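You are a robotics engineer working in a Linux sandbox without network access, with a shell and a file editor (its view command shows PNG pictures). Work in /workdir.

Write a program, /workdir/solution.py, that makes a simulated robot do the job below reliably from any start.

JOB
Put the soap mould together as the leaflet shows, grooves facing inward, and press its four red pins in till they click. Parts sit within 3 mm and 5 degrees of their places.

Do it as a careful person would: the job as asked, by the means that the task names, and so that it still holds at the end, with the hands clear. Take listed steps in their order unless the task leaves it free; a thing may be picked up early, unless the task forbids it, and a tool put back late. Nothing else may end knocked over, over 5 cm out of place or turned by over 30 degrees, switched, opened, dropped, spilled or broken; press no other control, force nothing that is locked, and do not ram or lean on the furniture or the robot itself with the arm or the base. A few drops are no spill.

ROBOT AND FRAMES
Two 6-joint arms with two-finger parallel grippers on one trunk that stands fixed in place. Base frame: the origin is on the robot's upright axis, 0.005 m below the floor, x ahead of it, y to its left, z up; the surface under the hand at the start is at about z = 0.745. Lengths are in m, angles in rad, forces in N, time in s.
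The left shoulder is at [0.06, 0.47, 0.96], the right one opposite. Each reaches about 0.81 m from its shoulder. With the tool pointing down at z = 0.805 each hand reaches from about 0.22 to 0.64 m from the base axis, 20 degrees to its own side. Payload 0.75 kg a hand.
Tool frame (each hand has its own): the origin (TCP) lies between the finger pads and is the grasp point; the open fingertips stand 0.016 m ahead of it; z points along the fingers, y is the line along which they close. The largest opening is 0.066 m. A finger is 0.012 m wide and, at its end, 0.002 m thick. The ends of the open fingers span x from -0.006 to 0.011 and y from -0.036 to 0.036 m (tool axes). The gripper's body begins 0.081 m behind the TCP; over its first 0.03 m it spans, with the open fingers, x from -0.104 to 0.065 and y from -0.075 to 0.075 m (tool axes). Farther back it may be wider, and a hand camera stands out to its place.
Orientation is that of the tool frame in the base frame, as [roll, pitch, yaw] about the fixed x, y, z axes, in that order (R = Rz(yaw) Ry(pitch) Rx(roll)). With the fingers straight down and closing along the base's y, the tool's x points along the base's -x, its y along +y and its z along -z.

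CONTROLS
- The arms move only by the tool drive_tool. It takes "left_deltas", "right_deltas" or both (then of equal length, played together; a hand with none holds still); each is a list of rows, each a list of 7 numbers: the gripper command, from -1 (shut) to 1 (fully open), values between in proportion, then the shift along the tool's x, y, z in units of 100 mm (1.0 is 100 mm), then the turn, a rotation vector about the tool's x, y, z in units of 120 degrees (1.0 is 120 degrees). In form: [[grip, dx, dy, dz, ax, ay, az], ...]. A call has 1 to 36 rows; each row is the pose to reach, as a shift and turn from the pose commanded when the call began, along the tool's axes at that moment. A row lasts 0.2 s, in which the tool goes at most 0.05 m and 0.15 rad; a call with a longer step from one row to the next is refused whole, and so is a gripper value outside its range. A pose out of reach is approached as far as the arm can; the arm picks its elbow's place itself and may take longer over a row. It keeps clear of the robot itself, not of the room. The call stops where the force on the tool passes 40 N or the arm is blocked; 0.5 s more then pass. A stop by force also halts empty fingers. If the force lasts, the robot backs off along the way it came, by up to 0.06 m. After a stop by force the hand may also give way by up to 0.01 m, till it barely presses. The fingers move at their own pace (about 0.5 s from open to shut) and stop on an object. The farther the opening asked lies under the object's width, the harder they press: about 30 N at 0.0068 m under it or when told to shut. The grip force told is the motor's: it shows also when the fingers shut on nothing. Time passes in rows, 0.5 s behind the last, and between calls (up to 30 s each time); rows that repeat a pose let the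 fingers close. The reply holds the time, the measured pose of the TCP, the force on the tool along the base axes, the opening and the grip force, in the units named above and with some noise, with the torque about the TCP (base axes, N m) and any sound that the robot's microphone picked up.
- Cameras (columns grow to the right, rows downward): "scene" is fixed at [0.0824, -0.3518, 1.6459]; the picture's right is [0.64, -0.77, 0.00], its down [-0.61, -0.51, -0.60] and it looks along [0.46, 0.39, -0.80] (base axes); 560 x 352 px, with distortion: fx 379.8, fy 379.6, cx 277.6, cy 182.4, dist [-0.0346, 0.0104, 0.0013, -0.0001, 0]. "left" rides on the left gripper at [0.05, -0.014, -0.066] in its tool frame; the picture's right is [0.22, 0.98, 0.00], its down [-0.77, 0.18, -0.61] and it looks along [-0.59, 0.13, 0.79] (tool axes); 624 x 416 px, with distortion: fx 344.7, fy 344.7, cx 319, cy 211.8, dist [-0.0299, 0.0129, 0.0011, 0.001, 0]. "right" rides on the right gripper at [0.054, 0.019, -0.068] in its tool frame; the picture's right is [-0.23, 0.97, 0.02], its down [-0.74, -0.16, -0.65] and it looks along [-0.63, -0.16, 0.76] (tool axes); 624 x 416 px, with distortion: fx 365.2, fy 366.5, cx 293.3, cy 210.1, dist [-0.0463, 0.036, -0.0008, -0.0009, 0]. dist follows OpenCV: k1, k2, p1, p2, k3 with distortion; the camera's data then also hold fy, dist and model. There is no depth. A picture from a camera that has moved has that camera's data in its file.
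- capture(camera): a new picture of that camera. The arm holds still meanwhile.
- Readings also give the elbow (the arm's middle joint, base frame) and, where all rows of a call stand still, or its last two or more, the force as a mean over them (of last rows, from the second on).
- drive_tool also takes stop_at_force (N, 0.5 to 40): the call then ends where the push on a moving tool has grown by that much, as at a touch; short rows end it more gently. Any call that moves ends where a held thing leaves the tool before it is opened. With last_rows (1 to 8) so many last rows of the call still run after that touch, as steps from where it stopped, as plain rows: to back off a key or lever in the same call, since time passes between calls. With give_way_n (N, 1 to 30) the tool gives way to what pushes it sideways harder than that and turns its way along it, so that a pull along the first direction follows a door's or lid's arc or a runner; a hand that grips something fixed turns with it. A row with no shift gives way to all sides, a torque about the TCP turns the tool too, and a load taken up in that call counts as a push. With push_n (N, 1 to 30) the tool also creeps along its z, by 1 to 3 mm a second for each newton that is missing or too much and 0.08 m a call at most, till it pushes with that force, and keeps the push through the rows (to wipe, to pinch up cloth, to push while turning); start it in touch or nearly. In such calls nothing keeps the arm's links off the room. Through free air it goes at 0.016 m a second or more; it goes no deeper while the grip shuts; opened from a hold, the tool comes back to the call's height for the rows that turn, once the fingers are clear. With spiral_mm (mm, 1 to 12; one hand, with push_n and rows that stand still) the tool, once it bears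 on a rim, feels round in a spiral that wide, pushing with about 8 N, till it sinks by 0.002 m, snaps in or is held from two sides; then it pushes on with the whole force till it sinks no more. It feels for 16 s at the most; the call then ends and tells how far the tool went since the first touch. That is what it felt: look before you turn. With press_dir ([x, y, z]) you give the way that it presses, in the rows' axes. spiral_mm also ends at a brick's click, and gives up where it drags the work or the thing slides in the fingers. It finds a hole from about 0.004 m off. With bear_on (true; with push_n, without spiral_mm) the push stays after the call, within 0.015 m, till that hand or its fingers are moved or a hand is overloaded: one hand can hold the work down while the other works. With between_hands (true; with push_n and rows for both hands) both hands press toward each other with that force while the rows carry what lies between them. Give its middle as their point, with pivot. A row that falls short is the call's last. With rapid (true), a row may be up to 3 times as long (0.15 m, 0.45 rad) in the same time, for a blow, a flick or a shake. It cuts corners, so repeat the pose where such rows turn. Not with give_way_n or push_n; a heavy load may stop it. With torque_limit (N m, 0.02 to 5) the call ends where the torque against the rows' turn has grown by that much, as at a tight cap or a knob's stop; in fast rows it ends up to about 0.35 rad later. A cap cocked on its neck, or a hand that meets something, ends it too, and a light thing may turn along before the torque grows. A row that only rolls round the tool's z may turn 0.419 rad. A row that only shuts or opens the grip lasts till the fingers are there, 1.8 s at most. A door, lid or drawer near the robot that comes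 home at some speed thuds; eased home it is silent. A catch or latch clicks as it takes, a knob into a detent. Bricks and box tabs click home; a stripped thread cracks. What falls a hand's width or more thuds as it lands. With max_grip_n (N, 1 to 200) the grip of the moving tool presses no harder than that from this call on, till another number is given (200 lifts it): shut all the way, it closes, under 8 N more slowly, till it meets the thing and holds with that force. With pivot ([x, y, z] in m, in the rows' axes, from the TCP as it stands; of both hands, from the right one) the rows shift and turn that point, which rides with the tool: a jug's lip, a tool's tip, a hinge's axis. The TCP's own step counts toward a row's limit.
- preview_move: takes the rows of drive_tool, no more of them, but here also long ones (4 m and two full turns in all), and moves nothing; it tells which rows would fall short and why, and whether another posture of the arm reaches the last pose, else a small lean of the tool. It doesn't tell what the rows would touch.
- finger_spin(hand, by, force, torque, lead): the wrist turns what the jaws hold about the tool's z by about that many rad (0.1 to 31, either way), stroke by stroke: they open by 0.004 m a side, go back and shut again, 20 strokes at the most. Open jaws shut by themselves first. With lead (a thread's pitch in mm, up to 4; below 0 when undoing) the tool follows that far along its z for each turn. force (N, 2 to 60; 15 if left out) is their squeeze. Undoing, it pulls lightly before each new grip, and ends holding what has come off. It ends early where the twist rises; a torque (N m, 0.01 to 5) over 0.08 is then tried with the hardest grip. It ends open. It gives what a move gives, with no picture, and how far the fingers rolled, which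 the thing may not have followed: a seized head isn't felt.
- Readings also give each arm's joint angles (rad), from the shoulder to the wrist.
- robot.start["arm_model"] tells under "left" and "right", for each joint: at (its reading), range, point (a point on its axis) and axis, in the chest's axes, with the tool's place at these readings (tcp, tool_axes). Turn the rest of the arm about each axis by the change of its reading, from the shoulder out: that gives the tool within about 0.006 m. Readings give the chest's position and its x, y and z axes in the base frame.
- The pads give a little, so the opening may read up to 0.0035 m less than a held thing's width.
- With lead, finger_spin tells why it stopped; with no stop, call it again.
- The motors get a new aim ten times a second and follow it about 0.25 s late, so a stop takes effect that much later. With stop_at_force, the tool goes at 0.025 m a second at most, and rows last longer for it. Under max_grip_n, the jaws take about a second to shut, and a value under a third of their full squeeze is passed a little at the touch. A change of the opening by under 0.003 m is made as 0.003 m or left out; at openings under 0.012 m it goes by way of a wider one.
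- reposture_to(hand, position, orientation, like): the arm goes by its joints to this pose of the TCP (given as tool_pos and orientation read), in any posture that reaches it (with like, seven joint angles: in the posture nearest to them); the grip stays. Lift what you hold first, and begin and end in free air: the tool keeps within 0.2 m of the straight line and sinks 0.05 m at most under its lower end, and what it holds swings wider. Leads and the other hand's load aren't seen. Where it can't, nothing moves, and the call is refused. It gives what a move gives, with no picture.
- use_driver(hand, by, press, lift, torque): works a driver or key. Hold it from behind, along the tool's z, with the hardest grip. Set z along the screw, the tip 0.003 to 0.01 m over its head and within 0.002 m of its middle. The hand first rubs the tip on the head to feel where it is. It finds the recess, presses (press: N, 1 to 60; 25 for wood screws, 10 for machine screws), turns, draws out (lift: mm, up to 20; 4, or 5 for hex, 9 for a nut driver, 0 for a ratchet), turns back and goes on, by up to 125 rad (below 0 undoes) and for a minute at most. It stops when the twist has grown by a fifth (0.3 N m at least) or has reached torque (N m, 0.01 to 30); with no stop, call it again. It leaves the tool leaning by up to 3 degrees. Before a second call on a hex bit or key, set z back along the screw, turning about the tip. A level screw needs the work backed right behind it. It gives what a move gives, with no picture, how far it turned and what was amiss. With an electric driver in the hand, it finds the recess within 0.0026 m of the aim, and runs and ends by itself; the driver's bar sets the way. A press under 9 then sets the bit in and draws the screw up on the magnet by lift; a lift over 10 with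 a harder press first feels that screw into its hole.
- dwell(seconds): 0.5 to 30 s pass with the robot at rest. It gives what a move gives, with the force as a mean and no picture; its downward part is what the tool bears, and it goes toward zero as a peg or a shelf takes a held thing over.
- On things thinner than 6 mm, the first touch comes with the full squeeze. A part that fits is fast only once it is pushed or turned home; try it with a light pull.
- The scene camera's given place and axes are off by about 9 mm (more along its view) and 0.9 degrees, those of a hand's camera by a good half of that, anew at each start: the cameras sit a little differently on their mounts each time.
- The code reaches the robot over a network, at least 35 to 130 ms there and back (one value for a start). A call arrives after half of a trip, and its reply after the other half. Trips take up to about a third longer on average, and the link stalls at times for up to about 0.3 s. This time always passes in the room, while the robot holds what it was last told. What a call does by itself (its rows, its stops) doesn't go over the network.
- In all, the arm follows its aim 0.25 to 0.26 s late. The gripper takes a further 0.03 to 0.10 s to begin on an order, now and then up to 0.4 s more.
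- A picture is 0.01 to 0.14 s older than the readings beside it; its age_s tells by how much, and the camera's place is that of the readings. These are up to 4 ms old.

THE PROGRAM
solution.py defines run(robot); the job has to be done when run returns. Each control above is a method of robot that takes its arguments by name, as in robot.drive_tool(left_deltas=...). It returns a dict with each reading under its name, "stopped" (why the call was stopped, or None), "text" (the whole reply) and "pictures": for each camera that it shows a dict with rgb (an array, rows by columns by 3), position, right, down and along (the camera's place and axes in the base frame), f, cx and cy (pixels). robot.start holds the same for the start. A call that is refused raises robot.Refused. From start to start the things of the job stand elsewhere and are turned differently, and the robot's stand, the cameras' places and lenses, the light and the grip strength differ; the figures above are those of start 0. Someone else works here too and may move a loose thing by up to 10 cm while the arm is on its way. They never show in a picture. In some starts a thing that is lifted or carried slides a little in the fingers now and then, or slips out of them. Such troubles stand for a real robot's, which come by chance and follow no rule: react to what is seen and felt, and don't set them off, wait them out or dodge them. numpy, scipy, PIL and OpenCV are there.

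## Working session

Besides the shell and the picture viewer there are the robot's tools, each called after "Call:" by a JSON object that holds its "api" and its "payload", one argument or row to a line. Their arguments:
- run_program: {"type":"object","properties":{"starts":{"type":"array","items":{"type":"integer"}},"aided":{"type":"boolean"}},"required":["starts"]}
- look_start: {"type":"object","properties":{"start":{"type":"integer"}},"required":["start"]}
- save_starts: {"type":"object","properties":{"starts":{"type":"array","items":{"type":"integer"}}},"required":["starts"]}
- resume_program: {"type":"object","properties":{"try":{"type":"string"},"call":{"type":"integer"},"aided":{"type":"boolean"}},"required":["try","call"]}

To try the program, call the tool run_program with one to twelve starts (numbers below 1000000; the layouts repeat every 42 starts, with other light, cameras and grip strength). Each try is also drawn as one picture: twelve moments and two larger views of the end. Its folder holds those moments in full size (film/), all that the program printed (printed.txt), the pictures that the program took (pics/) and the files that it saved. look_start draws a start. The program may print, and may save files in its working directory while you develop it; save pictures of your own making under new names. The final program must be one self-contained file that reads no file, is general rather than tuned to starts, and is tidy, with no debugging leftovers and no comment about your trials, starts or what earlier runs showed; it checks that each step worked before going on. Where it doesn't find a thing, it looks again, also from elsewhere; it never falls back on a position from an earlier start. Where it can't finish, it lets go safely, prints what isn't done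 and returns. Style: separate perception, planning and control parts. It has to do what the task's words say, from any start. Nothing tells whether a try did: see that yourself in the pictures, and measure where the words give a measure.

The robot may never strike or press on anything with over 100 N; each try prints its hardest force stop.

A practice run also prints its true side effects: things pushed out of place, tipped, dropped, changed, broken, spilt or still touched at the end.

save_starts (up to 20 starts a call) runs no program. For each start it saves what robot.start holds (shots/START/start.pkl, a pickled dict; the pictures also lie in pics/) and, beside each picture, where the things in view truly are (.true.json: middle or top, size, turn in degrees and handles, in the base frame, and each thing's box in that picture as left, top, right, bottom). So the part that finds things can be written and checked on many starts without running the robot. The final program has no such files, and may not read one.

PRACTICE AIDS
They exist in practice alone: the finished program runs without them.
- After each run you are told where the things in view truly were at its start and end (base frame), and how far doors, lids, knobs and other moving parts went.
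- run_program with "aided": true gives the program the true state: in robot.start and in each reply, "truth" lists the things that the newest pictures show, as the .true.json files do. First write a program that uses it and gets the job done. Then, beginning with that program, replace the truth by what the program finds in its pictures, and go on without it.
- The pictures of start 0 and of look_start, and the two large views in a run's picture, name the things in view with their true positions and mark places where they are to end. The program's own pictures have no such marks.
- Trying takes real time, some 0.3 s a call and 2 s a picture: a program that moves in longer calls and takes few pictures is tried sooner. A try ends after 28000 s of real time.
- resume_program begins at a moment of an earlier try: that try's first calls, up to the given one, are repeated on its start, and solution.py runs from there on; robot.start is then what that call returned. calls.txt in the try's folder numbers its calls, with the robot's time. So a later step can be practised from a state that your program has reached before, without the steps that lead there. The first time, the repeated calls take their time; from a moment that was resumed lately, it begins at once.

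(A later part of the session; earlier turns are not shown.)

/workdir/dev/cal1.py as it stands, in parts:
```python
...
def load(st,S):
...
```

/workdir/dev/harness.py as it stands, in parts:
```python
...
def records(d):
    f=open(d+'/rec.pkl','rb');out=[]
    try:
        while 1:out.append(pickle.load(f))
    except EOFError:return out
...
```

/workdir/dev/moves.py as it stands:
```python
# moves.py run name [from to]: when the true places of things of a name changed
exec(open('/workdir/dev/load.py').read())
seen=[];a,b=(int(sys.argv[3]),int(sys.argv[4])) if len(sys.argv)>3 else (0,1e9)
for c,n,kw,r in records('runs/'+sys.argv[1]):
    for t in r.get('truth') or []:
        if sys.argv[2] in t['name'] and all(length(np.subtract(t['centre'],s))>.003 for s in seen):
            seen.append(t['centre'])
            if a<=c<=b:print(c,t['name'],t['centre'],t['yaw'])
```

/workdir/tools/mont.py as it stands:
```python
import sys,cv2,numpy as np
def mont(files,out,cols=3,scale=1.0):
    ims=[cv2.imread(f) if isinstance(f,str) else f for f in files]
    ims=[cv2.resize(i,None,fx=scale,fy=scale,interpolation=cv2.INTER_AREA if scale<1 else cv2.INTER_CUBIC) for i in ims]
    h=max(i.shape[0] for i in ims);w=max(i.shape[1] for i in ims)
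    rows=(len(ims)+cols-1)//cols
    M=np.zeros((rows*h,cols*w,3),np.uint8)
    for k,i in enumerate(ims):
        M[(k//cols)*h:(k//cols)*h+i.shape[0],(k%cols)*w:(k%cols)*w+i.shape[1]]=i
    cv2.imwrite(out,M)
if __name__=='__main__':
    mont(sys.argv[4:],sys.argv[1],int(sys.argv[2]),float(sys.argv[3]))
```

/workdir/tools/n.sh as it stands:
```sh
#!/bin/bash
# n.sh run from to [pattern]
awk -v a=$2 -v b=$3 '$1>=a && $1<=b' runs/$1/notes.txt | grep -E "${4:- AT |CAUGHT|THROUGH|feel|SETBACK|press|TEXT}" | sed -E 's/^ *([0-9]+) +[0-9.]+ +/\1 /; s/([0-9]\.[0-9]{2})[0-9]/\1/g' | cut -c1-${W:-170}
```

```bash
cd /workdir; export OPENBLAS_NUM_THREADS=1; W=220 tools/n.sh 039_start150 568 600 '.' | grep -v -E "follow|mould|seated" | head -40; python dev/moves.py 039_start150 "pin" 555 700 | tail -20; cat dev/calls.py; cat src/i_*
```

```text
570 CHECKPOINT step6
570 costs [1.3 1.3 6.4 6.4]
570 ROUTE 1.3 pin pick L h59 a48u at [367.2 194.7]
575 settle [-2.1 -0.7 -1.0 2.5 -8.8 -7.3] 0.98
576 settle [4.0 2.3 1.2 4.7 2.5 -3.3] 2.53
576 shift [-2.7 4.6 -2.3] [-0.0 0.0 -0.0 0.0 0.1 0.2]
577 settle [3.8 2.4 1.1 -2.4 13.9 4.3] 0.47
577 shift [-1.8 3.2 -2.8] [-0.0 0.0 0.0 -0.0 0.2 0.1]
578 settle [3.6 2.3 1.2 -7.8 20.1 8.0] 2.14
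578 shift [-0.0 0.4 0.1] [-0.1 0.0 0.1 -0.1 0.1 0.1]
579 settle [3.5 2.2 1.1 -8.7 22.2 7.7] 2.29
580 grip 18.50 19.55 23.70
581 CHECKPOINT step6
581 costs [0.3 0.4 6.4 6.4]
581 ROUTE 0.3 pin fit L 0
582 TEXT stopped in row 5 (left hand): the held thing left the tool; the commanded pose is now the measured one ['heard: thud', 'stopped in row 5 (left hand): the held thing left the tool; the commanded pose is now the m
582 SETBACK the pin slipped out of the left hand
582 CHECKPOINT setback
586 base 0.87 [528.9 56.8 756.0]
647 locking pin [0.545, 0.568, 0.768] -79.0
648 locking pin [0.545, 0.569, 0.761] -78.0
649 locking pin [0.544, 0.571, 0.758] -78.0
650 locking pin [0.544, 0.571, 0.755] -78.0
651 locking pin [0.543, 0.571, 0.752] -78.0
652 locking pin [0.543, 0.571, 0.748] -77.0
664 locking pin [0.541, 0.569, 0.815] -134.0
665 locking pin [0.628, 0.17, 0.859] 95.0
669 locking pin [0.63, 0.168, 0.871] 96.0
670 locking pin [0.628, 0.165, 0.863] 96.0
673 locking pin [0.628, 0.164, 0.859] 96.0
674 locking pin [0.628, 0.164, 0.855] 96.0
675 locking pin [0.627, 0.164, 0.848] 96.0
676 locking pin [0.628, 0.164, 0.842] 96.0
680 locking pin [0.629, 0.164, 0.838] 96.0
683 locking pin [0.629, 0.164, 0.835] 96.0
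687 locking pin [0.628, 0.165, 0.828] 96.0
688 locking pin [0.628, 0.164, 0.824] 96.0
689 locking pin [0.628, 0.164, 0.819] 97.0
690 locking pin [0.627, 0.164, 0.816] 98.0
# calls.py CK side from to : tool place, force, push per call
exec(open('/workdir/dev/load.py').read())
ck,side,a,b=sys.argv[1:5]
j=undump(ck);B=j.bench;arm=B.arms[SIDES.index(side)]
for c,n,kw,r in records(os.path.dirname(ck)):
    if int(a)<=c<=int(b) and n!='capture' and side+'_deltas' in kw:
        j.driver.take_in(r);rows=np.array(kw[side+'_deltas'])
        print(c,(arm.tool()[:3,3]*1e3).round(1),'cmd',(arm.tool()[:3,:3]@rows[-1,1:4]*100).round(1),len(rows),'F',r[side+'_ft_force'],'push',round(j.driver.push[arm],1),'open',r[side+'_opening'],'q',arm.joints.round(2),str(r['stopped'])[:70])
# ==================================================================================================
# Control: driving the soft arms. A joint moves only once its command leads it by more than its
# play. Pure shifts are carried out precisely; turns are not, and very small ones are left out.
# ==================================================================================================

ROW_SHIFT, ROW_TURN = 0.1, 120 * DEG  # the units of drive_tool
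LEAST_TURN = 0.011
FREE_PACE, LOADED_PACE, SLOW_PACE = (0.042, 0.13), (0.036, 0.12), (0.012, 0.06)  # most in one row
CREEPING_PACE = 0.003, 0.02
JOINT_GRAIN = np.array([0.6, 0.8, 1.0, 1.2, 1.2, 1.2]) * 1e-3  # the least motion that shows
SAG = np.array([0, -10, 5, 2, -5, 0]) * 1e-3  # the lead that bears the arm's weight
PLAY = np.array([4.2, 27.5, 6.3, 2.3, 2.3, 3.0]) * 1e-3  # the shoulder's is per metre of reach
STIFFNESS = np.array([90, 290, 200, 55, 75, 40])  # N m per rad
EASE = np.array([0.6, 0.85, 0.5, 0, 0, 0])  # the share of its play by which an idle joint may be led
DOUBT = 0.006  # how far the record of a joint's command may be out
DRAG_DOWN, WALL_WEIGHT = 2.3, 0.9  # N, as they show at the wrist


def read_joints(reading, side):
    """Joint angles that agree with the tool's reading and, where that is coarse, with their own."""
    tcp = frame(Rotation.from_euler("xyz", reading[f"{side}_orientation"]).as_matrix(),
                np.subtract(reading[f"{side}_tool_pos"], SHOULDER[side]))
    joints = solve_joints(tcp)
    misfit = np.copysign(np.delete(reading[f"{side}_joint angles"], 2), joints) - joints
    slopes = (solve_joints(nudge(tcp, 1e-6 * np.eye(6)[3:])) - joints) / 1e-6
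    return joints + np.linalg.solve(slopes @ slopes.T + np.eye(3), slopes @ misfit) @ slopes


def play(joints):
    return PLAY * [1, length(link_frames(joints)[3][:2, 3]), 1, 1, 1, 1]


def gauge(pose, tolerances):
    """Turns twists into multiples of some tolerances along and about a pose's axes, in mm and mrad."""
    return np.kron(np.eye(2), pose[:3, :3].T) / np.array(tolerances)[:, None] / MM


def within_reach(arm, tools):
    """Whether the arm can take these poses, at a pinch."""
    return joint_margin(arm.solve(tools)) > min(joint_margin(arm.joints) - 0.02, -0.08)


class Driver:
    """Turns joint paths into rows for drive_tool, and keeps the arms' models up to date."""

    def __init__(self, robot):
        self.robot, self.arms = robot, []
        for side in SIDES:
            tool = shift(*SHOULDER[side]) @ link_frames(read_joints(robot.start, side))[-1]
            picture = robot.capture(camera=side)["pictures"][side]
            self.arms.append(Arm(side, inverse(tool) @ camera_pose(picture), picture))
        self.push, self.clicks = {}, 0
        self.take_in(robot.start)
        self.command = {arm: arm.joints - SAG for arm in self.arms}
        self.jaws = {arm: FULL_OPENING for arm in self.arms}
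        self.drift = {}  # by how much the record has been amended, for an arm that is hemmed in

    def take_in(self, reading):
        self.reading = {key: value for key, value in reading.items() if key != "pictures"}  #DBG
        self.clicks += any(sound in reading.get("text", "") for sound in ("snap", "click"))
        for arm in self.arms:
            arm.joints, arm.opening = read_joints(reading, arm.side), reading[f"{arm.side}_opening"]
            wrist = apply(arm.tool(), [0, 0, -WRIST_TO_TCP])
            wrench = np.r_[reading[f"{arm.side}_ft_force"], reading[f"{arm.side}_wrist_torque"]]
            torque = -arm.jacobian(wrist)[:, 1] @ wrench
            self.push[arm] = torque / length(wrist[:2] - arm.mount[:2, 3]) - DRAG_DOWN
            if arm.load:
                arm.load.pose = arm.tool() @ arm.hold
                self.push[arm] += WALL_WEIGHT * ("wall" in arm.load.kind)

    def capture(self, arm=None):
        name = arm.side if arm else "scene"
        return View(self.robot.capture(camera=name)["pictures"][name], self.arms, arm)

    def send(self, arm, commands, **options):
        """Plays joint commands, one to a row; tells whether all of them ran."""
        start, stopped = arm.joints, False
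        for first in range(0, len(commands), 36):
            origin = link_frames(self.command[arm] + SAG)[-1]
            poses = link_frames(np.array(commands[first:first + 36]) + SAG)[-1]
            rows = offset(inverse(origin) @ poses, np.eye(4))
            for row, previous in zip(rows, [np.zeros(6), *rows]):
                if length(row[3:] - previous[3:]) < LEAST_TURN:
                    row[3:] = previous[3:]
            grip = np.full(len(rows), np.clip(2 * self.jaws[arm] / FULL_OPENING - 1, -1, 1))
            deltas = np.c_[grip, rows[:, :3] / ROW_SHIFT, rows[:, 3:] / ROW_TURN]
            try:
                reply = self.robot.drive_tool(**{f"{arm.side}_deltas": deltas.tolist()}, **options)
            except self.robot.Refused as refusal:
                raise Setback(f"the {arm.side} arm refused a move") from refusal
            self.take_in(reply)
            self.command[arm] = solve_joints(origin @ nudge(np.eye(4), rows[-1])) - SAG
            if stopped := bool(reply["stopped"]):
                break
        if stopped:
            self.command[arm] = arm.joints - SAG
        elif self.push[arm] < 1.5:
            self.reckon_command(arm, start, [*commands[:-1], self.command[arm]])
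        for hand in self.arms:
            if hand.load and hand.opening < EMPTY_OPENING:
                raise Setback(f"the {hand.load.kind} slipped out of the {hand.side} hand")
        return not stopped

    def reckon_command(self, arm, start, commands):
        """Renews the record of the command from where the joints are and which way they came."""
        expected, width, motion = start, play(arm.joints), arm.joints - start
        for command in commands:
            expected = np.clip(expected, command - width, command + width)
        unforeseen = (expected == start) & (np.abs(motion) > 2.5 * JOINT_GRAIN)
        lead = np.where(unforeseen, np.sign(motion) * width, commands[-1] - expected)
        amendment = arm.joints + lead - commands[-1]
        if arm in self.drift:
            amendment = np.clip(self.drift[arm] + amendment, -DOUBT, DOUBT) - self.drift[arm]
            self.drift[arm] += amendment
        self.command[arm] = commands[-1] + amendment

    def hem_in(self, arm, hemmed=True):
        """Notes whether the tool may be held back by what it touches, so that trims don't wind it up."""
        if hemmed:
            self.drift.setdefault(arm, np.zeros(6))
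        else:
            self.drift.pop(arm, None)

    def rows(self, arm, commands, pace):
        """Thins a path of joint commands out to as few rows as the pace allows."""
        commands = joint_path([self.command[arm], *commands], 0.008)
        poses = link_frames(commands)[-1]
        steps = offset(poses[1:], poses[:-1])
        time = np.r_[0, np.cumsum((length(steps.reshape(-1, 2, 3)) / pace).max(1))]
        count = int(time[-1]) + 1
        return [*commands[np.searchsorted(time, np.arange(1, count) * time[-1] / count)], commands[-1]]

    def transit(self, arm, way):
        self.hem_in(arm, False)
        rows = self.rows(arm, way[1:], LOADED_PACE if arm.load else FREE_PACE)
        if not self.send(arm, rows + rows[-1:]) or travel(arm.joints, way[-1]) > 0.25:
            raise Setback(f"the {arm.side} arm was stopped on its way")

    def glide(self, arm, goal, pace=SLOW_PACE, **options):
        """Takes up the joints' play, then moves the tool along a straight line."""
        twist = offset(goal, arm.tool())
        count = int(max(length(twist[:3]) / pace[0], length(twist[3:]) / pace[1])) + 1
        path = nudge(arm.tool(), np.linspace(0, twist, count + 1)[1:])
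        if not within_reach(arm, path).all():
            raise Setback(f"the {arm.side} arm cannot reach that far")
        commands, reached = [self.command[arm]], arm.joints
        for joints in arm.solve(path):
            moving = np.abs(joints - reached) > JOINT_GRAIN
            lead = np.sign(joints - reached) * play(joints)
            for aim in (reached, joints) if len(commands) == 1 else (joints,):
                commands.append(np.where(moving, aim + lead, commands[-1]))
            reached = np.where(moving, joints, reached)
        return self.send(arm, joint_path(commands, 0.14)[1:], **options)

    def best_shift(self, arm, slopes, wanted, guess):
        """The pure shift of the command that does most of what is wanted, and what it leaves undone."""
        joints_per_shift = np.linalg.inv(arm.jacobian(arm.tool()[:3, 3]))[:, :3]
        widths = np.outer((0.8, 1.15), play(arm.joints))[:, None]
        slack = np.clip(self.command[arm] - arm.joints, -play(arm.joints), play(arm.joints))
        present = self.command[arm] - arm.joints + slack * (widths / play(arm.joints) - 1)
        for reach, step in ((0.008, 0.0008), (0.0012, 0.0002)):
            shifts = guess + grid(*[span(reach, step)] * 3)
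            leads = present + shifts @ joints_per_shift.T
            left = wanted - (leads - np.clip(leads, -widths, widths)) @ slopes.T
            shrug = np.maximum(widths - leads, 0)[0, :, 1]  # the shoulder is best kept ready to sink
            best = np.argmin((left ** 2).sum(2).mean(0) + length(shifts) / 0.04 + shrug / 0.012)
            guess = shifts[best]
        return guess, left[:, best].mean(0)

    def best_command(self, arm, slopes, wanted):
        """The command that does what is wanted with the fewest joints, reversed as little as may be."""
        present, width, options = self.command[arm] - arm.joints, play(arm.joints), []
        for used in grid(*[(0, 1)] * 6):
            columns = slopes * used
            change = np.linalg.solve(columns.T @ columns + np.eye(6) / 0.1 ** 2, columns.T @ wanted)
            scatter = 0.3 * JOINT_GRAIN ** 2 + (0.08 * (np.sign(change) * width - present)) ** 2
            cost = np.sum((columns @ change - wanted) ** 2) + (columns ** 2 @ scatter).sum()
            options.append((cost, change))
        change = min(options, key=lambda option: option[0])[1]
        at_ease = np.clip(present, -EASE * width, EASE * width)
        return arm.joints + np.where(change != 0, change + np.sign(change) * width, at_ease)

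    def trim(self, arm, point, twist, weights):
        """Makes up a small twist about a point that rides with the tool, if it can by a pure shift."""
        slopes, wanted = weights @ arm.jacobian(point), weights @ twist
        step, left = self.best_shift(arm, slopes, wanted, twist[:3])
        if np.abs(left).max() < 0.9:
            note("   shift", step / MM, left)  #DBG
            return self.shift_by(arm, step)
        command = self.best_command(arm, slopes, wanted)
        poses = link_frames(np.array([self.command[arm], command]))[-1]
        rows = self.rows(arm, [command], FREE_PACE)
        if length(offset(*poses)[3:]) < 1.5 * LEAST_TURN:  # so go by a detour within the shoulder's play
            detour = 1.5 * np.copysign(play(arm.joints), arm.joints - command) * np.eye(6)[1]
            rows = [command + detour, command]
        note("   turn", (command - self.command[arm]) * 1e3, len(rows))  #DBG
        return self.send(arm, rows)

    def inch(self, arm, point, way, weights):
        """Moves a point that rides with the tool a short way, by a pure shift."""
        step, _ = self.best_shift(arm, weights @ arm.jacobian(point), weights[:, :3] @ way, way)
        note("   shift", step / MM, _)  #DBG
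        return self.shift_by(arm, step)

    def shift_by(self, arm, step):
        steps = np.linspace(0, step, int(length(step) / 0.005) + 2)[1:]
        pose = link_frames(self.command[arm] + SAG)[-1]
        return self.send(arm, solve_joints(shift(*steps.T) @ pose) - SAG)

    def settle(self, arm, riding, goal, tolerances, tries):
        """Trims a frame that rides with the tool to a goal; tells whether it came near enough."""
        weights = gauge(goal, tolerances)
        for attempt in range(tries + 1):
            pose, patience = arm.tool() @ riding, 1 + 0.5 * attempt / tries
            twist = offset(goal, pose)
            note("  settle", gauge(goal, np.ones(6)) @ twist, self.push[arm])  #DBG
            if np.abs(weights @ twist).max() < patience:
                return True
            if attempt < tries:
                self.trim(arm, pose[:3, 3], twist, weights / patience)
        return False

    def press(self, arm, point, aim, force):
        """Shifts a point that rides with the tool to an aim, where it is to bear down with a force."""
        slopes = arm.jacobian(point)[:3]
        bend = -force * slopes[2] / STIFFNESS
        lead = bend + np.clip(bend / 0.004, -1, 1) * play(arm.joints)
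        return self.shift_by(arm, aim - point + slopes @ (arm.joints + lead - self.command[arm]))

    def drag(self, arm, goal):
        """Commands a pose, however far the tool trails it."""
        return self.send(arm, self.rows(arm, [arm.solve(goal)], CREEPING_PACE))

    def set_jaws(self, arm, opening, rows=2):
        self.jaws[arm] = opening
        self.send(arm, [self.command[arm]] * rows)
```

```bash
cd /workdir; export OPENBLAS_NUM_THREADS=1; cat > tmp/s1.py <<'E'
exec(open('/workdir/dev/load.py').read())
for c,n,kw,r in records('runs/039_start150'):
    if 579<=c<=586:
        print(c,n,r.get('left_tool_pos'),r.get('left_orientation'),r.get('left_opening'),len(kw.get('left_deltas',[])), r.get('time'))
        if c==582:
            print(np.array(kw['left_deltas']).round(3)); print(r['text'][:900])
E
python tmp/s1.py; grep -i -E "pin" runs/039_start150/printed.txt | tail; ls runs/039_start150 | head -50 | tr '\n' ' '
```

```text
579 drive_tool [0.3299, 0.1862, 0.7591] [3.004, 0.639, 2.782] 0.0339 1 953.4
580 drive_tool [0.3288, 0.1877, 0.7582] [3.0, 0.639, 2.777] 0.0185 4 955.0
581 drive_tool [0.3301, 0.1885, 0.8279] [2.996, 0.651, 2.782] 0.0185 7 957.2
582 drive_tool [0.3759, 0.1811, 0.8623] [-2.967, 0.599, -2.92] 0.0 23 960.7
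[[-1.   -0.15  0.03  0.01 -0.01  0.01 -0.06]
 [-1.   -0.29  0.06  0.02 -0.01  0.01 -0.12]
 [-1.   -0.42  0.09  0.03 -0.01  0.02 -0.17]
 [-1.   -0.57  0.12  0.03 -0.02  0.02 -0.23]
 [-1.   -0.71  0.15  0.02 -0.01  0.03 -0.28]
 [-1.   -0.86  0.17  0.01 -0.01  0.04 -0.34]
 [-1.   -1.    0.2  -0.01 -0.01  0.04 -0.39]
 [-1.   -1.16  0.22 -0.03 -0.    0.05 -0.45]
 [-1.   -1.33  0.25 -0.06  0.01  0.06 -0.51]
 [-1.   -1.5   0.28 -0.1   0.02  0.07 -0.56]
 [-1.   -1.68  0.3  -0.15  0.03  0.08 -0.61]
 [-1.   -1.84  0.33 -0.16  0.04  0.09 -0.66]
 [-1.   -1.88  0.33 -0.    0.04  0.12 -0.71]
 [-1.   -1.92  0.34  0.15  0.04  0.15 -0.76]
 [-1.   -1.98  0.35  0.3   0.04  0.18 -0.81]
 [-1.   -2.03  0.36  0.46  0.04  0.2  -0.86]
 [-1.   -2.1   0.39  0.62  0.05  0.23 -0.91]
 [-1.   -2.17  0.43  0.77  0.06  0.26 -0.96]
 [-1.   -2.25  0.47  0.92  0.06  0.29 -1.01]
 [-1.   -2.33  0.54  1.07  0.08  0.32 -1.06]
 [-1.   -2.42  0.61  1.22  0.09  0.34 -1.11]
 [-1.   -2.51  0.71  1.36  0.11  0.37 -1.15]
 [-1.   -2.51  0.71  1.36  0.11  0.37 -1.15]]
time: 960.7
left_tool_pos: [0.3759, 0.1811, 0.8623]
left_orientation: [-2.967, 0.599, -2.92]
left_ft_force: [1.2, -2.4, 0.6]
left_wrist_torque: [0.09, 0.07, 0.02]
left_opening: 0.0
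left_gripper_force: 18.5
left_joint angles: [0.949, 0.246, 0.0, 2.107, -0.958, 0.572, 1.887]
left_elbow: [0.1361, 0.363, 1.2361]
right_tool_pos: [0.4402, -0.0483, 0.923]
right_orientation: [3.14, 0.117, -1.893]
right_ft_force: [-0.7, 0.5, 0.9]
right_wrist_torque: [-0.16, 0.02, -0.03]
right_opening: 0.0
right_gripper_force: 17.9
right_joint angles: [0.819, 0.745, 0.0, 0.888, 0.051, 1.403, -0.436]
right_elbow: [0.229, -0.289, 1.14]
left joints allow a turn about the tool's z of: [4.887, -1.047]
chest position: [-0.0, 0.0001, 0.9603]
chest axes: [[1.0, 0.0, 0.0], [0.0, 1.0, 0.0], [0.0, 0.0, 1.0]]
heard: thud
stopped in row 5 (left hand): the held thing left the tool; the commanded pose is now the measured one
583 drive_tool [0.499, 0.1586, 0.9277] [-2.718, -0.679, -2.163] 0.0655 14 964.1
584 capture None None None 0 None
585 drive_tool [0.499, 0.1585, 0.9277] [-2.718, -0.681, -2.162] 0.0655 0 966.0
586 capture None None None 0 None
Setback: the pin slipped out of the left hand.
Setback: there is no way to put in a pin.
Setback: there is no way to put in a pin.
Setback: there is no way to put in a pin.
Setback: there is no way to put in a pin.
Setback: there is no way to put in a pin.
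Setback: there is no way to put in a pin.
Setback: there is no way to put in a pin.
Setback: there is no way to put in a pin.
Not done: 1 of the pins are not in place.
calls.txt ck_0054_step0.pkl ck_0080_step0.pkl ck_0090_step0.pkl ck_0094_over.pkl ck_0116_step1.pkl ck_0125_step1.pkl ck_0130_over.pkl ck_0169_step2.pkl ck_0177_step2.pkl ck_0181_over.pkl ck_0212_step2.pkl ck_0223_step3.pkl ck_0233_step3.pkl ck_0243_step3.pkl ck_0252_step3.pkl ck_0265_step3.pkl ck_0270_over.pkl ck_0301_step3.pkl ck_0315_step3.pkl ck_0330_step3.pkl ck_0344_step3.pkl ck_0358_step3.pkl ck_0373_step4.pkl ck_0385_step4.pkl ck_0394_step4.pkl ck_0398_over.pkl ck_0426_step4.pkl ck_0446_step5.pkl ck_0452_setback.pkl ck_0507_step5.pkl ck_0518_step5.pkl ck_0522_over.pkl ck_0548_step5.pkl ck_0570_step6.pkl ck_0581_step6.pkl ck_0582_setback.pkl ck_0636_step6.pkl ck_0645_step6.pkl ck_0656_step6.pkl ck_0664_step6.pkl ck_0668_over.pkl ck_0692_step6.pkl ck_0715_setback.pkl ck_0715_step7.pkl ck_0769_setback.pkl ck_0769_step7.pkl ck_0823_setback.pkl ck_0823_step7.pkl ck_0877_setback.pkl 
```

```bash
cd /workdir; grep -H "slipped out" runs/0[23]*/notes.txt | sed -E 's/runs.//; s/.notes.txt//' | cut -c1-140
```

```text
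024_start13:1174 1115.9 SETBACK the pin slipped out of the left hand
024_start13:1384 1382.5 SETBACK the long divider slipped out of the right hand
024_start9:  90  176.4 SETBACK the long wall slipped out of the left hand
026_start14: 181  269.3 SETBACK the short wall slipped out of the left hand
026_start9: 314  438.6 SETBACK the short wall slipped out of the left hand
029_start10:  93  178.4 SETBACK the long wall slipped out of the left hand
029_start10: 237  411.6 SETBACK the short wall slipped out of the left hand
029_start18:  91  181.8 SETBACK the long wall slipped out of the left hand
030_start18:  91  183.1 SETBACK the long wall slipped out of the left hand
030_start7: 138  226.3 SETBACK the long wall slipped out of the left hand
031_start45: 113  220.9 SETBACK the long wall slipped out of the left hand
033_start101: 779 1078.6 SETBACK the short divider slipped out of the right hand
033_start91:  88  171.1 SETBACK the long wall slipped out of the left hand
033_start98:  89  168.6 SETBACK the long wall slipped out of the left hand
034_start100: 230  369.5 SETBACK the short wall slipped out of the left hand
034_start100: 903 1245.7 SETBACK the long divider slipped out of the right hand
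034_start101: 132  225.9 SETBACK the long wall slipped out of the left hand
034_start101: 219  361.5 SETBACK the short wall slipped out of the left hand
034_start101: 530  822.0 SETBACK the pin slipped out of the right hand
034_start101: 884 1323.0 SETBACK the short divider slipped out of the right hand
034_start102: 321  484.0 SETBACK the short wall slipped out of the left hand
034_start102: 699 1099.8 SETBACK the long divider slipped out of the right hand
034_start103: 137  236.0 SETBACK the long wall slipped out of the left hand
034_start103: 780 1153.7 SETBACK the long divider slipped out of the right hand
034_start127: 379  566.2 SETBACK the short wall slipped out of the left hand
034_start131: 150  280.4 SETBACK the long wall slipped out of the left hand
034_start131: 188  352.1 SETBACK the long wall slipped out of the left hand
034_start131: 425  678.0 SETBACK the short wall slipped out of the left hand
034_start131: 643  994.0 SETBACK the pin slipped out of the right hand
034_start86: 230  359.5 SETBACK the short wall slipped out of the left hand
034_start86: 601  957.8 SETBACK the long divider slipped out of the right hand
034_start86: 667 1117.6 SETBACK the long divider slipped out of the right hand
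034_start90: 295  465.6 SETBACK the short wall slipped out of the left hand
034_start92: 232  381.8 SETBACK the short wall slipped out of the left hand
034_start92: 541  819.9 SETBACK the pin slipped out of the left hand
034_start92: 744 1185.9 SETBACK the long divider slipped out of the right hand
034_start94: 156  284.8 SETBACK the long wall slipped out of the left hand
034_start94: 271  491.5 SETBACK the short wall slipped out of the left hand
034_start96:  94  198.7 SETBACK the long wall slipped out of the left hand
034_start99: 344  510.1 SETBACK the short wall slipped out of the left hand
034_start99:1016 1753.7 SETBACK the long divider slipped out of the right hand
036_start25: 548  772.7 SETBACK the pin slipped out of the right hand
036_start25:1066 1335.8 SETBACK the short divider slipped out of the right hand
036_start28:  88  177.8 SETBACK the long wall slipped out of the left hand
039_start150: 582  960.7 SETBACK the pin slipped out of the left hand
039_start173: 705  999.1 SETBACK the long divider slipped out of the right hand
```

```bash
cd /workdir; ls runs/039_start150 | grep -v ck_; ls runs/039_start150/film; export OPENBLAS_NUM_THREADS=1; cat > tmp/s1.py <<'E'
exec(open('/workdir/dev/load.py').read())
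for c,n,kw,r in records('runs/039_start150'):
    if 570<=c<=640 and r.get('truth'):
        print(c,n,kw.get('camera'),[(t['centre']) for t in r['truth'] if 'pin' in t['name'] and 'block' not in t['name']])
E
python tmp/s1.py | cut -c1-200 | awk 'NR<30'
```

```text
calls.txt
film
film.png
k_0053_calibrated.pkl
k_0080_stock.pkl
k_0082_part.pkl
k_0084_part.pkl
k_0094_watch.pkl
k_0098_watch.pkl
k_0104_watch.pkl
k_0108_watch.pkl
k_0111_watch.pkl
k_0116_placed.pkl
k_0118_part.pkl
k_0120_part.pkl
k_0130_watch.pkl
k_0134_watch.pkl
k_0141_watch.pkl
k_0156_watch.pkl
k_0160_watch.pkl
k_0164_watch.pkl
k_0169_placed.pkl
k_0171_part.pkl
k_0173_part.pkl
k_0181_watch.pkl
k_0185_watch.pkl
k_0192_watch.pkl
k_0198_watch.pkl
k_0203_watch.pkl
k_0212_placed.pkl
k_0216_placed.pkl
k_0223_placed.pkl
k_0225_part.pkl
k_0227_part.pkl
k_0245_part.pkl
k_0247_part.pkl
k_0259_hold.pkl
k_0270_watch.pkl
k_0274_watch.pkl
k_0281_watch.pkl
k_0286_watch.pkl
k_0292_watch.pkl
k_0301_placed.pkl
k_0306_placed.pkl
k_0315_placed.pkl
k_0319_placed.pkl
k_0330_placed.pkl
k_0335_placed.pkl
k_0344_placed.pkl
k_0349_placed.pkl
k_0358_placed.pkl
k_0362_placed.pkl
k_0373_placed.pkl
k_0375_part.pkl
k_0378_part.pkl
k_0387_part.pkl
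k_0389_part.pkl
k_0398_watch.pkl
k_0402_watch.pkl
k_0409_watch.pkl
k_0416_watch.pkl
k_0431_placed.pkl
k_0448_part.pkl
k_0450_part.pkl
k_0483_stock.pkl
k_0507_stock.pkl
k_0509_part.pkl
k_0511_part.pkl
k_0522_watch.pkl
k_0526_watch.pkl
k_0532_watch.pkl
k_0541_watch.pkl
k_0553_placed.pkl
k_0572_part.pkl
k_0574_part.pkl
k_0612_stock.pkl
k_0636_stock.pkl
k_0638_part.pkl
k_0640_part.pkl
k_0658_part.pkl
k_0660_part.pkl
k_0668_watch.pkl
k_0672_watch.pkl
k_0679_watch.pkl
k_0686_watch.pkl
k_0697_placed.pkl
k_0745_stock.pkl
k_0769_stock.pkl
k_0799_stock.pkl
k_0823_stock.pkl
k_0853_stock.pkl
k_0877_stock.pkl
k_0907_stock.pkl
k_0931_stock.pkl
k_0962_stock.pkl
k_0986_stock.pkl
k_1016_stock.pkl
k_1040_stock.pkl
k_1070_stock.pkl
k_1094_stock.pkl
notes.txt
pics
printed.txt
rec.pkl
solution.py
00_0s.png
01_42s.png
02_84s.png
03_176s.png
04_282s.png
05_443s.png
06_616s.png
07_893s.png
08_1132s.png
09_1418s.png
10_1670s.png
11_2039s.png
570 drive_tool None [[0.37, 0.195, 0.747], [0.39, -0.003, 0.748], [0.438, -0.054, 0.784], [0.607, -0.068, 0.785]]
571 drive_tool None [[0.37, 0.195, 0.747], [0.39, -0.003, 0.748], [0.438, -0.054, 0.784], [0.607, -0.068, 0.785]]
572 capture left [[0.37, 0.195, 0.747], [0.39, -0.003, 0.748], [0.438, -0.054, 0.784], [0.607, -0.068, 0.785]]
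573 drive_tool None [[0.37, 0.195, 0.747], [0.39, -0.003, 0.748], [0.438, -0.054, 0.784], [0.607, -0.068, 0.785]]
574 capture left [[0.37, 0.195, 0.747], [0.39, -0.003, 0.748], [0.438, -0.054, 0.784], [0.607, -0.068, 0.785]]
575 drive_tool None [[0.37, 0.195, 0.747], [0.39, -0.003, 0.748], [0.438, -0.054, 0.784], [0.607, -0.068, 0.785]]
576 drive_tool None [[0.37, 0.195, 0.747], [0.39, -0.003, 0.748], [0.438, -0.054, 0.784], [0.607, -0.068, 0.785]]
577 drive_tool None [[0.37, 0.195, 0.747], [0.39, -0.003, 0.748], [0.438, -0.054, 0.784], [0.607, -0.068, 0.785]]
578 drive_tool None [[0.37, 0.195, 0.747], [0.39, -0.003, 0.748], [0.438, -0.054, 0.784], [0.607, -0.068, 0.785]]
579 drive_tool None [[0.37, 0.195, 0.747], [0.39, -0.003, 0.748], [0.438, -0.054, 0.784], [0.607, -0.068, 0.785]]
580 drive_tool None [[0.369, 0.194, 0.748], [0.39, -0.003, 0.748], [0.438, -0.054, 0.784], [0.607, -0.068, 0.785]]
581 drive_tool None [[0.368, 0.196, 0.815], [0.39, -0.003, 0.748], [0.438, -0.054, 0.784], [0.607, -0.068, 0.785]]
582 drive_tool None [[0.188, 0.188, 0.009], [0.39, -0.003, 0.748], [0.438, -0.054, 0.784], [0.607, -0.068, 0.785]]
583 drive_tool None [[0.202, 0.188, 0.008], [0.39, -0.003, 0.748], [0.438, -0.054, 0.784], [0.607, -0.068, 0.785]]
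584 capture left [[0.202, 0.188, 0.008], [0.39, -0.003, 0.748], [0.438, -0.054, 0.784], [0.607, -0.068, 0.785]]
585 drive_tool None [[0.202, 0.188, 0.008], [0.39, -0.003, 0.748], [0.438, -0.054, 0.784], [0.607, -0.068, 0.785]]
586 capture right [[0.202, 0.188, 0.008], [0.39, -0.003, 0.748], [0.438, -0.054, 0.784], [0.607, -0.068, 0.785]]
587 drive_tool None [[0.202, 0.188, 0.008], [0.39, -0.003, 0.748], [0.438, -0.054, 0.784], [0.607, -0.068, 0.785]]
588 capture left [[0.202, 0.188, 0.008], [0.39, -0.003, 0.748], [0.438, -0.054, 0.784], [0.607, -0.068, 0.785]]
589 drive_tool None [[0.202, 0.188, 0.008], [0.39, -0.003, 0.748], [0.438, -0.054, 0.784], [0.607, -0.068, 0.785]]
590 capture left [[0.202, 0.188, 0.008], [0.39, -0.003, 0.748], [0.438, -0.054, 0.784], [0.607, -0.068, 0.785]]
591 drive_tool None [[0.202, 0.188, 0.008], [0.39, -0.003, 0.748], [0.438, -0.054, 0.784], [0.607, -0.068, 0.785]]
592 capture left [[0.202, 0.188, 0.008], [0.39, -0.003, 0.748], [0.438, -0.054, 0.784], [0.607, -0.068, 0.785]]
593 drive_tool None [[0.202, 0.188, 0.008], [0.39, -0.003, 0.748], [0.438, -0.054, 0.784], [0.607, -0.068, 0.785]]
594 capture left [[0.202, 0.188, 0.008], [0.39, -0.003, 0.748], [0.438, -0.054, 0.784], [0.607, -0.068, 0.785]]
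595 drive_tool None [[0.202, 0.188, 0.008], [0.39, -0.003, 0.748], [0.438, -0.054, 0.784], [0.607, -0.068, 0.785]]
596 capture left [[0.202, 0.188, 0.008], [0.39, -0.003, 0.748], [0.438, -0.054, 0.784], [0.607, -0.068, 0.785]]
597 drive_tool None [[0.202, 0.188, 0.008], [0.39, -0.003, 0.748], [0.438, -0.054, 0.784], [0.607, -0.068, 0.785]]
598 capture left [[0.202, 0.188, 0.008], [0.39, -0.003, 0.748], [0.438, -0.054, 0.784], [0.607, -0.068, 0.785]]
```

```bash
cd /workdir; for f in runs/03[3-9]_*/notes.txt; do awk -v f=$f '/ follow (long|short) wall 1 /{ if ($7+0<0.3) pend[n++]=$0; next } /  mould \[/{ for(i=0;i<n;i++){ split(pend[i],a," "); if (a[1]==$1) print f, substr(pend[i],1,60)}; n=0; next } {n=0}' $f; done | sed -E 's/runs.//; s/.notes.txt//; s/ +/ /g' | awk '{k=$1; s[k]=s[k] " " $2 ":" substr($5,1,1) $8} END {for (k in s) print k, s[k]}' | sort | cut -c1-260
```

```text
034_start127  524:s0.172 532:s0.164 544:s0.191 548:s0.177 557:s0.131 561:s0.136 571:s0.140
039_start154  308:l0.077 312:l0.084 345:l0.074 410:l0.149 418:l0.167 446:l0.033 450:l0.048 457:l0.130 463:l0.160 468:l0.117 472:l0.132 482:l0.153 491:l0.070 498:l0.083 504:l0.089 511:l0.097 514:l0.117 519:l0.069 525:l0.069 529:l0.083 537:l0.058 549:l0.196 553:
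```

```bash
cd /workdir; W=150 tools/n.sh 039_start154 215 420 'ROUTE|SETBACK|PLACED|follow long|STOCK|CAUGHT|THROUGH'; ls runs/039_start154 | grep ck_ | tr '\n' ' '
```

```text
215 THROUGH long wall 0 3.90 [0.0 0.0] attempt 0
247 THROUGH long wall 0 3.90 [0.0 0.0] attempt 0
258 PLACED long wall 0 True [-0.0 0.1 0.6 -0.0 -2.0 0.0 0.1 -0.8 0.3]
258 ROUTE 0.1 long wall pick L x0 z20 t-15d at [520.1 187.8]
260 follow long wall 1 0.75 [-0.4 -0.2 -0.0 0.2 -0.7 -0.9]
262 follow long wall 1 0.74 [0.3 0.2 -0.0 0.2 -1.2 -0.1]
266 ROUTE 0.0 long wall fit L 1
285 THROUGH long wall 1 3.90 [0.0 0.0] attempt 0
295 PLACED long wall 1 True [0.4 -1.1 0.5 0.4 0.5 0.2 0.5 -0.5 0.4]
295 ROUTE 0.0 short wall pick L x0 z20 t-0u at [527.4 387.2]
303 ROUTE 0.0 short wall fit L 1
308 follow long wall 1 0.07 [5.6 -2.6 0.0 0.0 0.1 42.0]
312 follow long wall 1 0.08 [7.4 1.6 -0.0 -0.1 0.0 -40.2]
337 CAUGHT short wall 1 41.80 [1.0 0.0] [1.0 0.0]
345 follow long wall 1 0.07 [7.6 0.9 -0.0 -0.1 0.0 -15.1]
367 THROUGH short wall 1 41.80 [0.0 0.0] attempt 1
376 SETBACK the short wall does not sit in its place
406 PLACED long wall 1 True [0.5 -2.2 0.5 0.5 0.2 0.7 0.5 -1.7 0.6]
406 PLACED short wall 1 False [10.0 1.9 0.3 8.6 1.8 24.5 4.4 0.4 12.1]
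406 STOCK 18 []
410 follow long wall 1 0.14 [-8.1 5.1 -0.1 0.1 -0.0 10.2]
410 PLACED short wall 1 False [10.4 -0.0 -0.1 8.8 0.7 24.8 4.6 -0.1 12.0]
418 follow long wall 1 0.16 [-7.9 5.8 0.1 0.6 -0.1 12.1]
418 PLACED short wall 1 True [0.1 -1.0 -0.1 0.1 0.5 0.1 0.0 -1.0 0.0]
418 ROUTE 5.6 short wall pick L x42 z20 t15u at [474.1 293.5]
ck_0052_setback.pkl ck_0114_step0.pkl ck_0170_step0.pkl ck_0179_step0.pkl ck_0192_step0.pkl ck_0197_over.pkl ck_0258_step1.pkl ck_0266_step1.pkl ck_0270_over.pkl ck_0295_step2.pkl ck_0303_step2.pkl ck_0308_over.pkl ck_0376_setback.pkl ck_0406_step2.pkl ck_0418_step3.pkl ck_0430_step3.pkl ck_0442_step3.pkl ck_0446_over.pkl ck_0525_step3.pkl ck_0537_step4.pkl ck_0545_step4.pkl ck_0549_over.pkl ck_0573_step4.pkl ck_0591_step5.pkl ck_0599_step5.pkl ck_0609_step5.pkl ck_0620_step5.pkl ck_0624_over.pkl ck_0652_step5.pkl ck_0672_step6.pkl ck_0680_step6.pkl ck_0690_step6.pkl ck_0698_step6.pkl ck_0702_over.pkl ck_0722_step6.pkl ck_0751_step7.pkl ck_0760_step7.pkl ck_0770_step7.pkl ck_0778_step7.pkl ck_0782_over.pkl ck_0808_step7.pkl ck_0834_step8.pkl ck_0842_step8.pkl ck_0847_over.pkl ck_0851_setback.pkl ck_0855_step8.pkl ck_0859_over.pkl ck_0902_step9.pkl ck_0910_step9.pkl ck_0915_over.pkl ck_0957_step10.pkl ck_0967_step10.pkl ck_0971_over.pkl ck_1009_step11.pkl ck_1018_step11.pkl ck_1023_over.pkl ck_1082_step12.pkl ck_1090_step12.pkl ck_1095_over.pkl ck_1134_step13.pkl ck_1142_step13.pkl ck_1154_step13.pkl ck_1158_over.pkl ck_1209_step14.pkl ck_1217_step14.pkl 
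```

```bash
cd /workdir; W=170 tools/n.sh 034_start127 470 600 'ROUTE|SETBACK|PLACED|follow short|STOCK|CAUGHT|THROUGH|FINISH'; tail -2 runs/034_start127/notes.txt; export OPENBLAS_NUM_THREADS=1; python dev/moves.py 034_start127 "wall" 480 620 | tail; cat dev/load.py; cat dev/act_inject.py; cat tools/build.py
```

```text
473 ROUTE 0.3 short wall pick L x14 z20 t15u at [560.0 480.0]
475 follow short wall 1 0.74 [-0.1 0.8 0.0 0.3 0.2 -1.4]
477 follow short wall 1 0.73 [0.8 -0.2 0.2 -0.3 1.4 0.7]
481 ROUTE 0.1 short wall fit L 1
512 THROUGH short wall 1 41.80 [0.0 0.0] attempt 0
520 PLACED short wall 1 False [4.2 -1.3 21.2 4.2 -0.5 21.0 4.2 -0.8 21.1]
524 follow short wall 1 0.17 [0.9 5.8 -0.0 0.1 0.2 -6.1]
524 PLACED short wall 1 False [4.4 -2.2 21.1 4.4 -0.6 20.9 4.4 -1.3 21.0]
532 follow short wall 1 0.16 [3.4 6.1 -0.1 0.0 0.2 -8.0]
532 PLACED short wall 1 True [-0.4 -1.9 0.7 -0.4 -0.5 0.4 -0.3 -1.4 0.5]
532 ROUTE 0.5 pin pick R h57 a60d at [357.7 -138.8]
540 ROUTE 0.5 pin fit R 3
544 follow short wall 1 0.19 [1.7 0.1 -0.1 -0.1 0.4 16.4]
548 follow short wall 1 0.17 [0.9 -0.3 -0.1 -0.1 0.5 11.2]
557 follow short wall 1 0.13 [0.7 -0.2 -0.0 -0.1 0.4 10.1]
561 follow short wall 1 0.13 [-0.3 -0.4 -0.1 -0.1 0.4 4.8]
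561 THROUGH pin 3 51.70 [0.0] attempt 0
571 follow short wall 1 0.14 [6.0 -2.2 -0.1 -0.2 -0.1 4.9]
571 PLACED pin 3 False [-3.8 5.7 30.6 -3.5 6.4 30.6]
571 SETBACK the pin does not sit in its place
597 PLACED short wall 1 True [-0.5 -1.7 1.1 -0.5 -0.6 0.2 -0.3 -1.1 0.6]
597 PLACED short wall 0 False [6.8 -0.3 -13.5 6.7 2.7 -9.7 6.0 1.4 -11.6]
597 PLACED long wall 1 True [-0.2 0.6 0.5 -0.2 -0.1 0.5 -0.2 -0.2 0.5]
597 PLACED long wall 0 True [1.3 -0.3 0.4 1.3 0.1 1.4 1.2 -0.3 0.9]
597 STOCK 16 ['pin']
 823 1530.2 FINISH ['short wall', 'pin', 'pin', 'pin', 'pin', 'long divider', 'long divider', 'short divider', 'short divider', 'short divider', 'short divider']
 823 1530.2 END cpu 594.123 real 2813.638
492 short mould wall [0.532, 0.101, 0.836] 174.0
493 short mould wall [0.533, 0.101, 0.832] 174.0
494 short mould wall [0.532, 0.101, 0.827] 174.0
498 short mould wall [0.532, 0.101, 0.821] 174.0
499 short mould wall [0.532, 0.101, 0.816] 174.0
505 short mould wall [0.53, 0.103, 0.814] 174.0
510 short mould wall [0.531, 0.101, 0.81] 174.0
514 short mould wall [0.531, 0.103, 0.803] 174.0
516 short mould wall [0.531, 0.103, 0.796] 174.0
527 short mould wall [0.536, 0.102, 0.775] 174.0
import sys,pickle,glob,time,os;sys.path[:0]=['/workdir/dev','/workdir/tools']
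from mont import mont
for _f in sorted(glob.glob('/workdir/src/[a-z]_*.py')):exec(compile(open(_f).read(),_f,'exec'))
np.set_printoptions(linewidth=200,suppress=True,precision=2)
import harness
from harness import note,draw,checkpoint,keep,undump,dump,records
harness.G=globals()
NAMES={'long mould wall':'long wall','short mould wall':'short wall','long divider':'long divider','short divider':'short divider','locking pin':'pin','pin block':'block','divider holder':'holder','mould base':'base','soap mould leaflet':'leaflet'}
SHAPES["guard"]=Shape().add_solid((1000,200,260),"white")
def truth_of(d,upto=1e9):
    T={}
    for c,n,kw,r in records(d):
        if c>upto:break
        for t in r.get('truth') or []:
            if not any(k[0]==t['name'] and length(np.subtract(k[1],t['centre']))<.004 for k in T):T[(t['name'],tuple(t['centre']))]=t
    return list(T.values())
def true_parts(d,base):
    T=truth_of(d);b=[t for t in T if t['name']=='mould base'][0]
    f=lambda t:shift(*t['centre'][:2],t['foot_top_z'][0])@turn('z',t['yaw']*DEG)
    M=base.pose@inverse(f(b));out=[]
    for t in T:
        p=Part(NAMES[t['name']],M@f(t),base.scale);p.t=t;p.c=apply(M,t['centre']);out.append(p)
    return out
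def surveys():
    for f in sorted(glob.glob('/workdir/runs/0*_*/ck_*survey.pkl')):
        j=undump(f)
        if len(j.cal)>10:yield os.path.dirname(f),j
class Friction:pass
Part.checked=False
def plan_pic(j,views,area=None,step=0.001,parts=None):
    b=j.bench;area=WORKSPACE if area is None else area
    top=TopView(b.table+0.015,step,area);im=np.uint8(top.blend(views,lambda v:v.rgb.astype(np.float32)))[:,:,::-1].copy()
    for p in parts or b.parts:
        for box in (p.shape.boxes if p.kind=='pin' else [(p.shape.low,p.shape.high)]):
            c=apply(p.pose,grid(*zip(*box))*p.scale)[:,:2]
            cv2.polylines(im,[cv2.convexHull(np.int32((c-area[0])/step))],True,(255,0,255))
    return np.ascontiguousarray(im.swapaxes(0,1)[::-1,::-1])
Bench.setbacks=0;Bench.dice=np.random.default_rng(0)
def quiet():globals()['note']=lambda *a:0
Bench.fence=np.array([0.2,-0.98,0]),0.62
Arm.failures=0
Bench.homes={}
Part.pushes=0
Arm.tint=0
Part.askew=False
Arm.lookout=np.zeros(3)
# dev only: lets chosen parts fall by opening the jaws, to exercise the recovery
def act(job):
    bench,skills,driver=job.bench,job.skills,job.driver
    rng=np.random.default_rng(int(abs(bench.arms[0].picture['f'])*1e3))
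    plan={rng.choice(['long wall','short wall']):int(rng.integers(2)),rng.choice(['long divider','short divider']):int(rng.integers(2))}
    if rng.random()<.6:plan['pin']=int(rng.integers(4))
    note('TEXT inject plan',plan)
    state={'transit':False}
    def drop(arm):
        part=arm.load;note('TEXT INJECT',part.kind,part.middle/MM)
        arm.load=None;driver.set_jaws(arm,arm.opening+.016,rows=2);arm.load=part;driver.set_jaws(arm,0,rows=4)
    pick,transit=Skills.pick,Driver.transit
    def new_pick(self,arm,part,grasp):
        pick(self,arm,part,grasp)
        if plan.get(part.kind)==sum(p.kind==part.kind for p in bench.mould):
            del plan[part.kind]
            if rng.random()<.55:drop(arm)
            else:state['transit']=True
    def new_transit(self,arm,way):
        if state['transit'] and arm.load:
            state['transit']=False
            path=joint_path(way,.02);n=max(2,int(len(path)*min(rng.uniform(.2,1.4),1)))
            transit(self,arm,path[:n]);drop(arm)
        transit(self,arm,way)
    Skills.pick,Driver.transit=new_pick,new_transit
    job.work()
"""build.py final | [resume=ck.pkl] [action=file.py]"""
import sys,glob,re
src='\n\n'.join(open(f).read() for f in sorted(glob.glob('/workdir/src/[a-z]_*.py')))
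if 'final' in sys.argv:
    src=''.join(l for l in src.splitlines(True) if '#DBG' not in l)
else:
    o=dict(a.split('=') for a in sys.argv[1:]);o={k:v if k=='stop' else glob.glob('/workdir/'+v)[0] for k,v in o.items()};print(o)
    src+=f'''

import sys;sys.path.insert(0,'/workdir/dev');import harness
from harness import note,checkpoint,keep
cv2.setNumThreads(1)
_run=run
def run(robot):harness.main(robot,globals(),_run,**{o!r})
'''
compile(src,'solution.py','exec')
open('/workdir/solution.py','w').write(src);print(len(src.splitlines()),'lines')
import ast,builtins,dis,types
tree=ast.parse(src);g={}
if 'final' in sys.argv:exec(compile(src,'s','exec'),g)
else:exec(compile(src.split('\nimport sys;')[0],'s','exec'),g);g.update(dict.fromkeys('note checkpoint keep harness _run sys'.split()))
def walk(c):
    for i in dis.get_instructions(c):
        if i.opname=='LOAD_GLOBAL' and i.argval not in g and not hasattr(builtins,i.argval):print('UNDEFINED',i.argval,c.co_name)
    for k in c.co_consts:
        if isinstance(k,types.CodeType):walk(k)
walk(compile(src,'s','exec'))
N=list(ast.walk(tree))
defined={n.attr for n in N if isinstance(n,ast.Attribute) and isinstance(n.ctx,ast.Store)}|{n.name for n in N if isinstance(n,ast.FunctionDef)}|{n.target.id for n in N if isinstance(n,ast.AnnAssign)}|{'softness'}
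for n in N:
    if isinstance(n,ast.Attribute) and ast.unparse(n.value).split('.')[-1] in('self','bench','driver','skills','arm','part','pin','view','step') and n.attr not in defined:print('NO ATTR',ast.unparse(n),n.lineno)
used={n.id for n in N if isinstance(n,ast.Name) and isinstance(n.ctx,ast.Load)}|{n.attr for n in N if isinstance(n,ast.Attribute) and isinstance(n.ctx,ast.Load)}
un=[k for k in list(g)+list(defined) if k not in used and not k.startswith('_') and k not in('run','sys')]
if un:print('UNUSED',sorted(set(un)))
```

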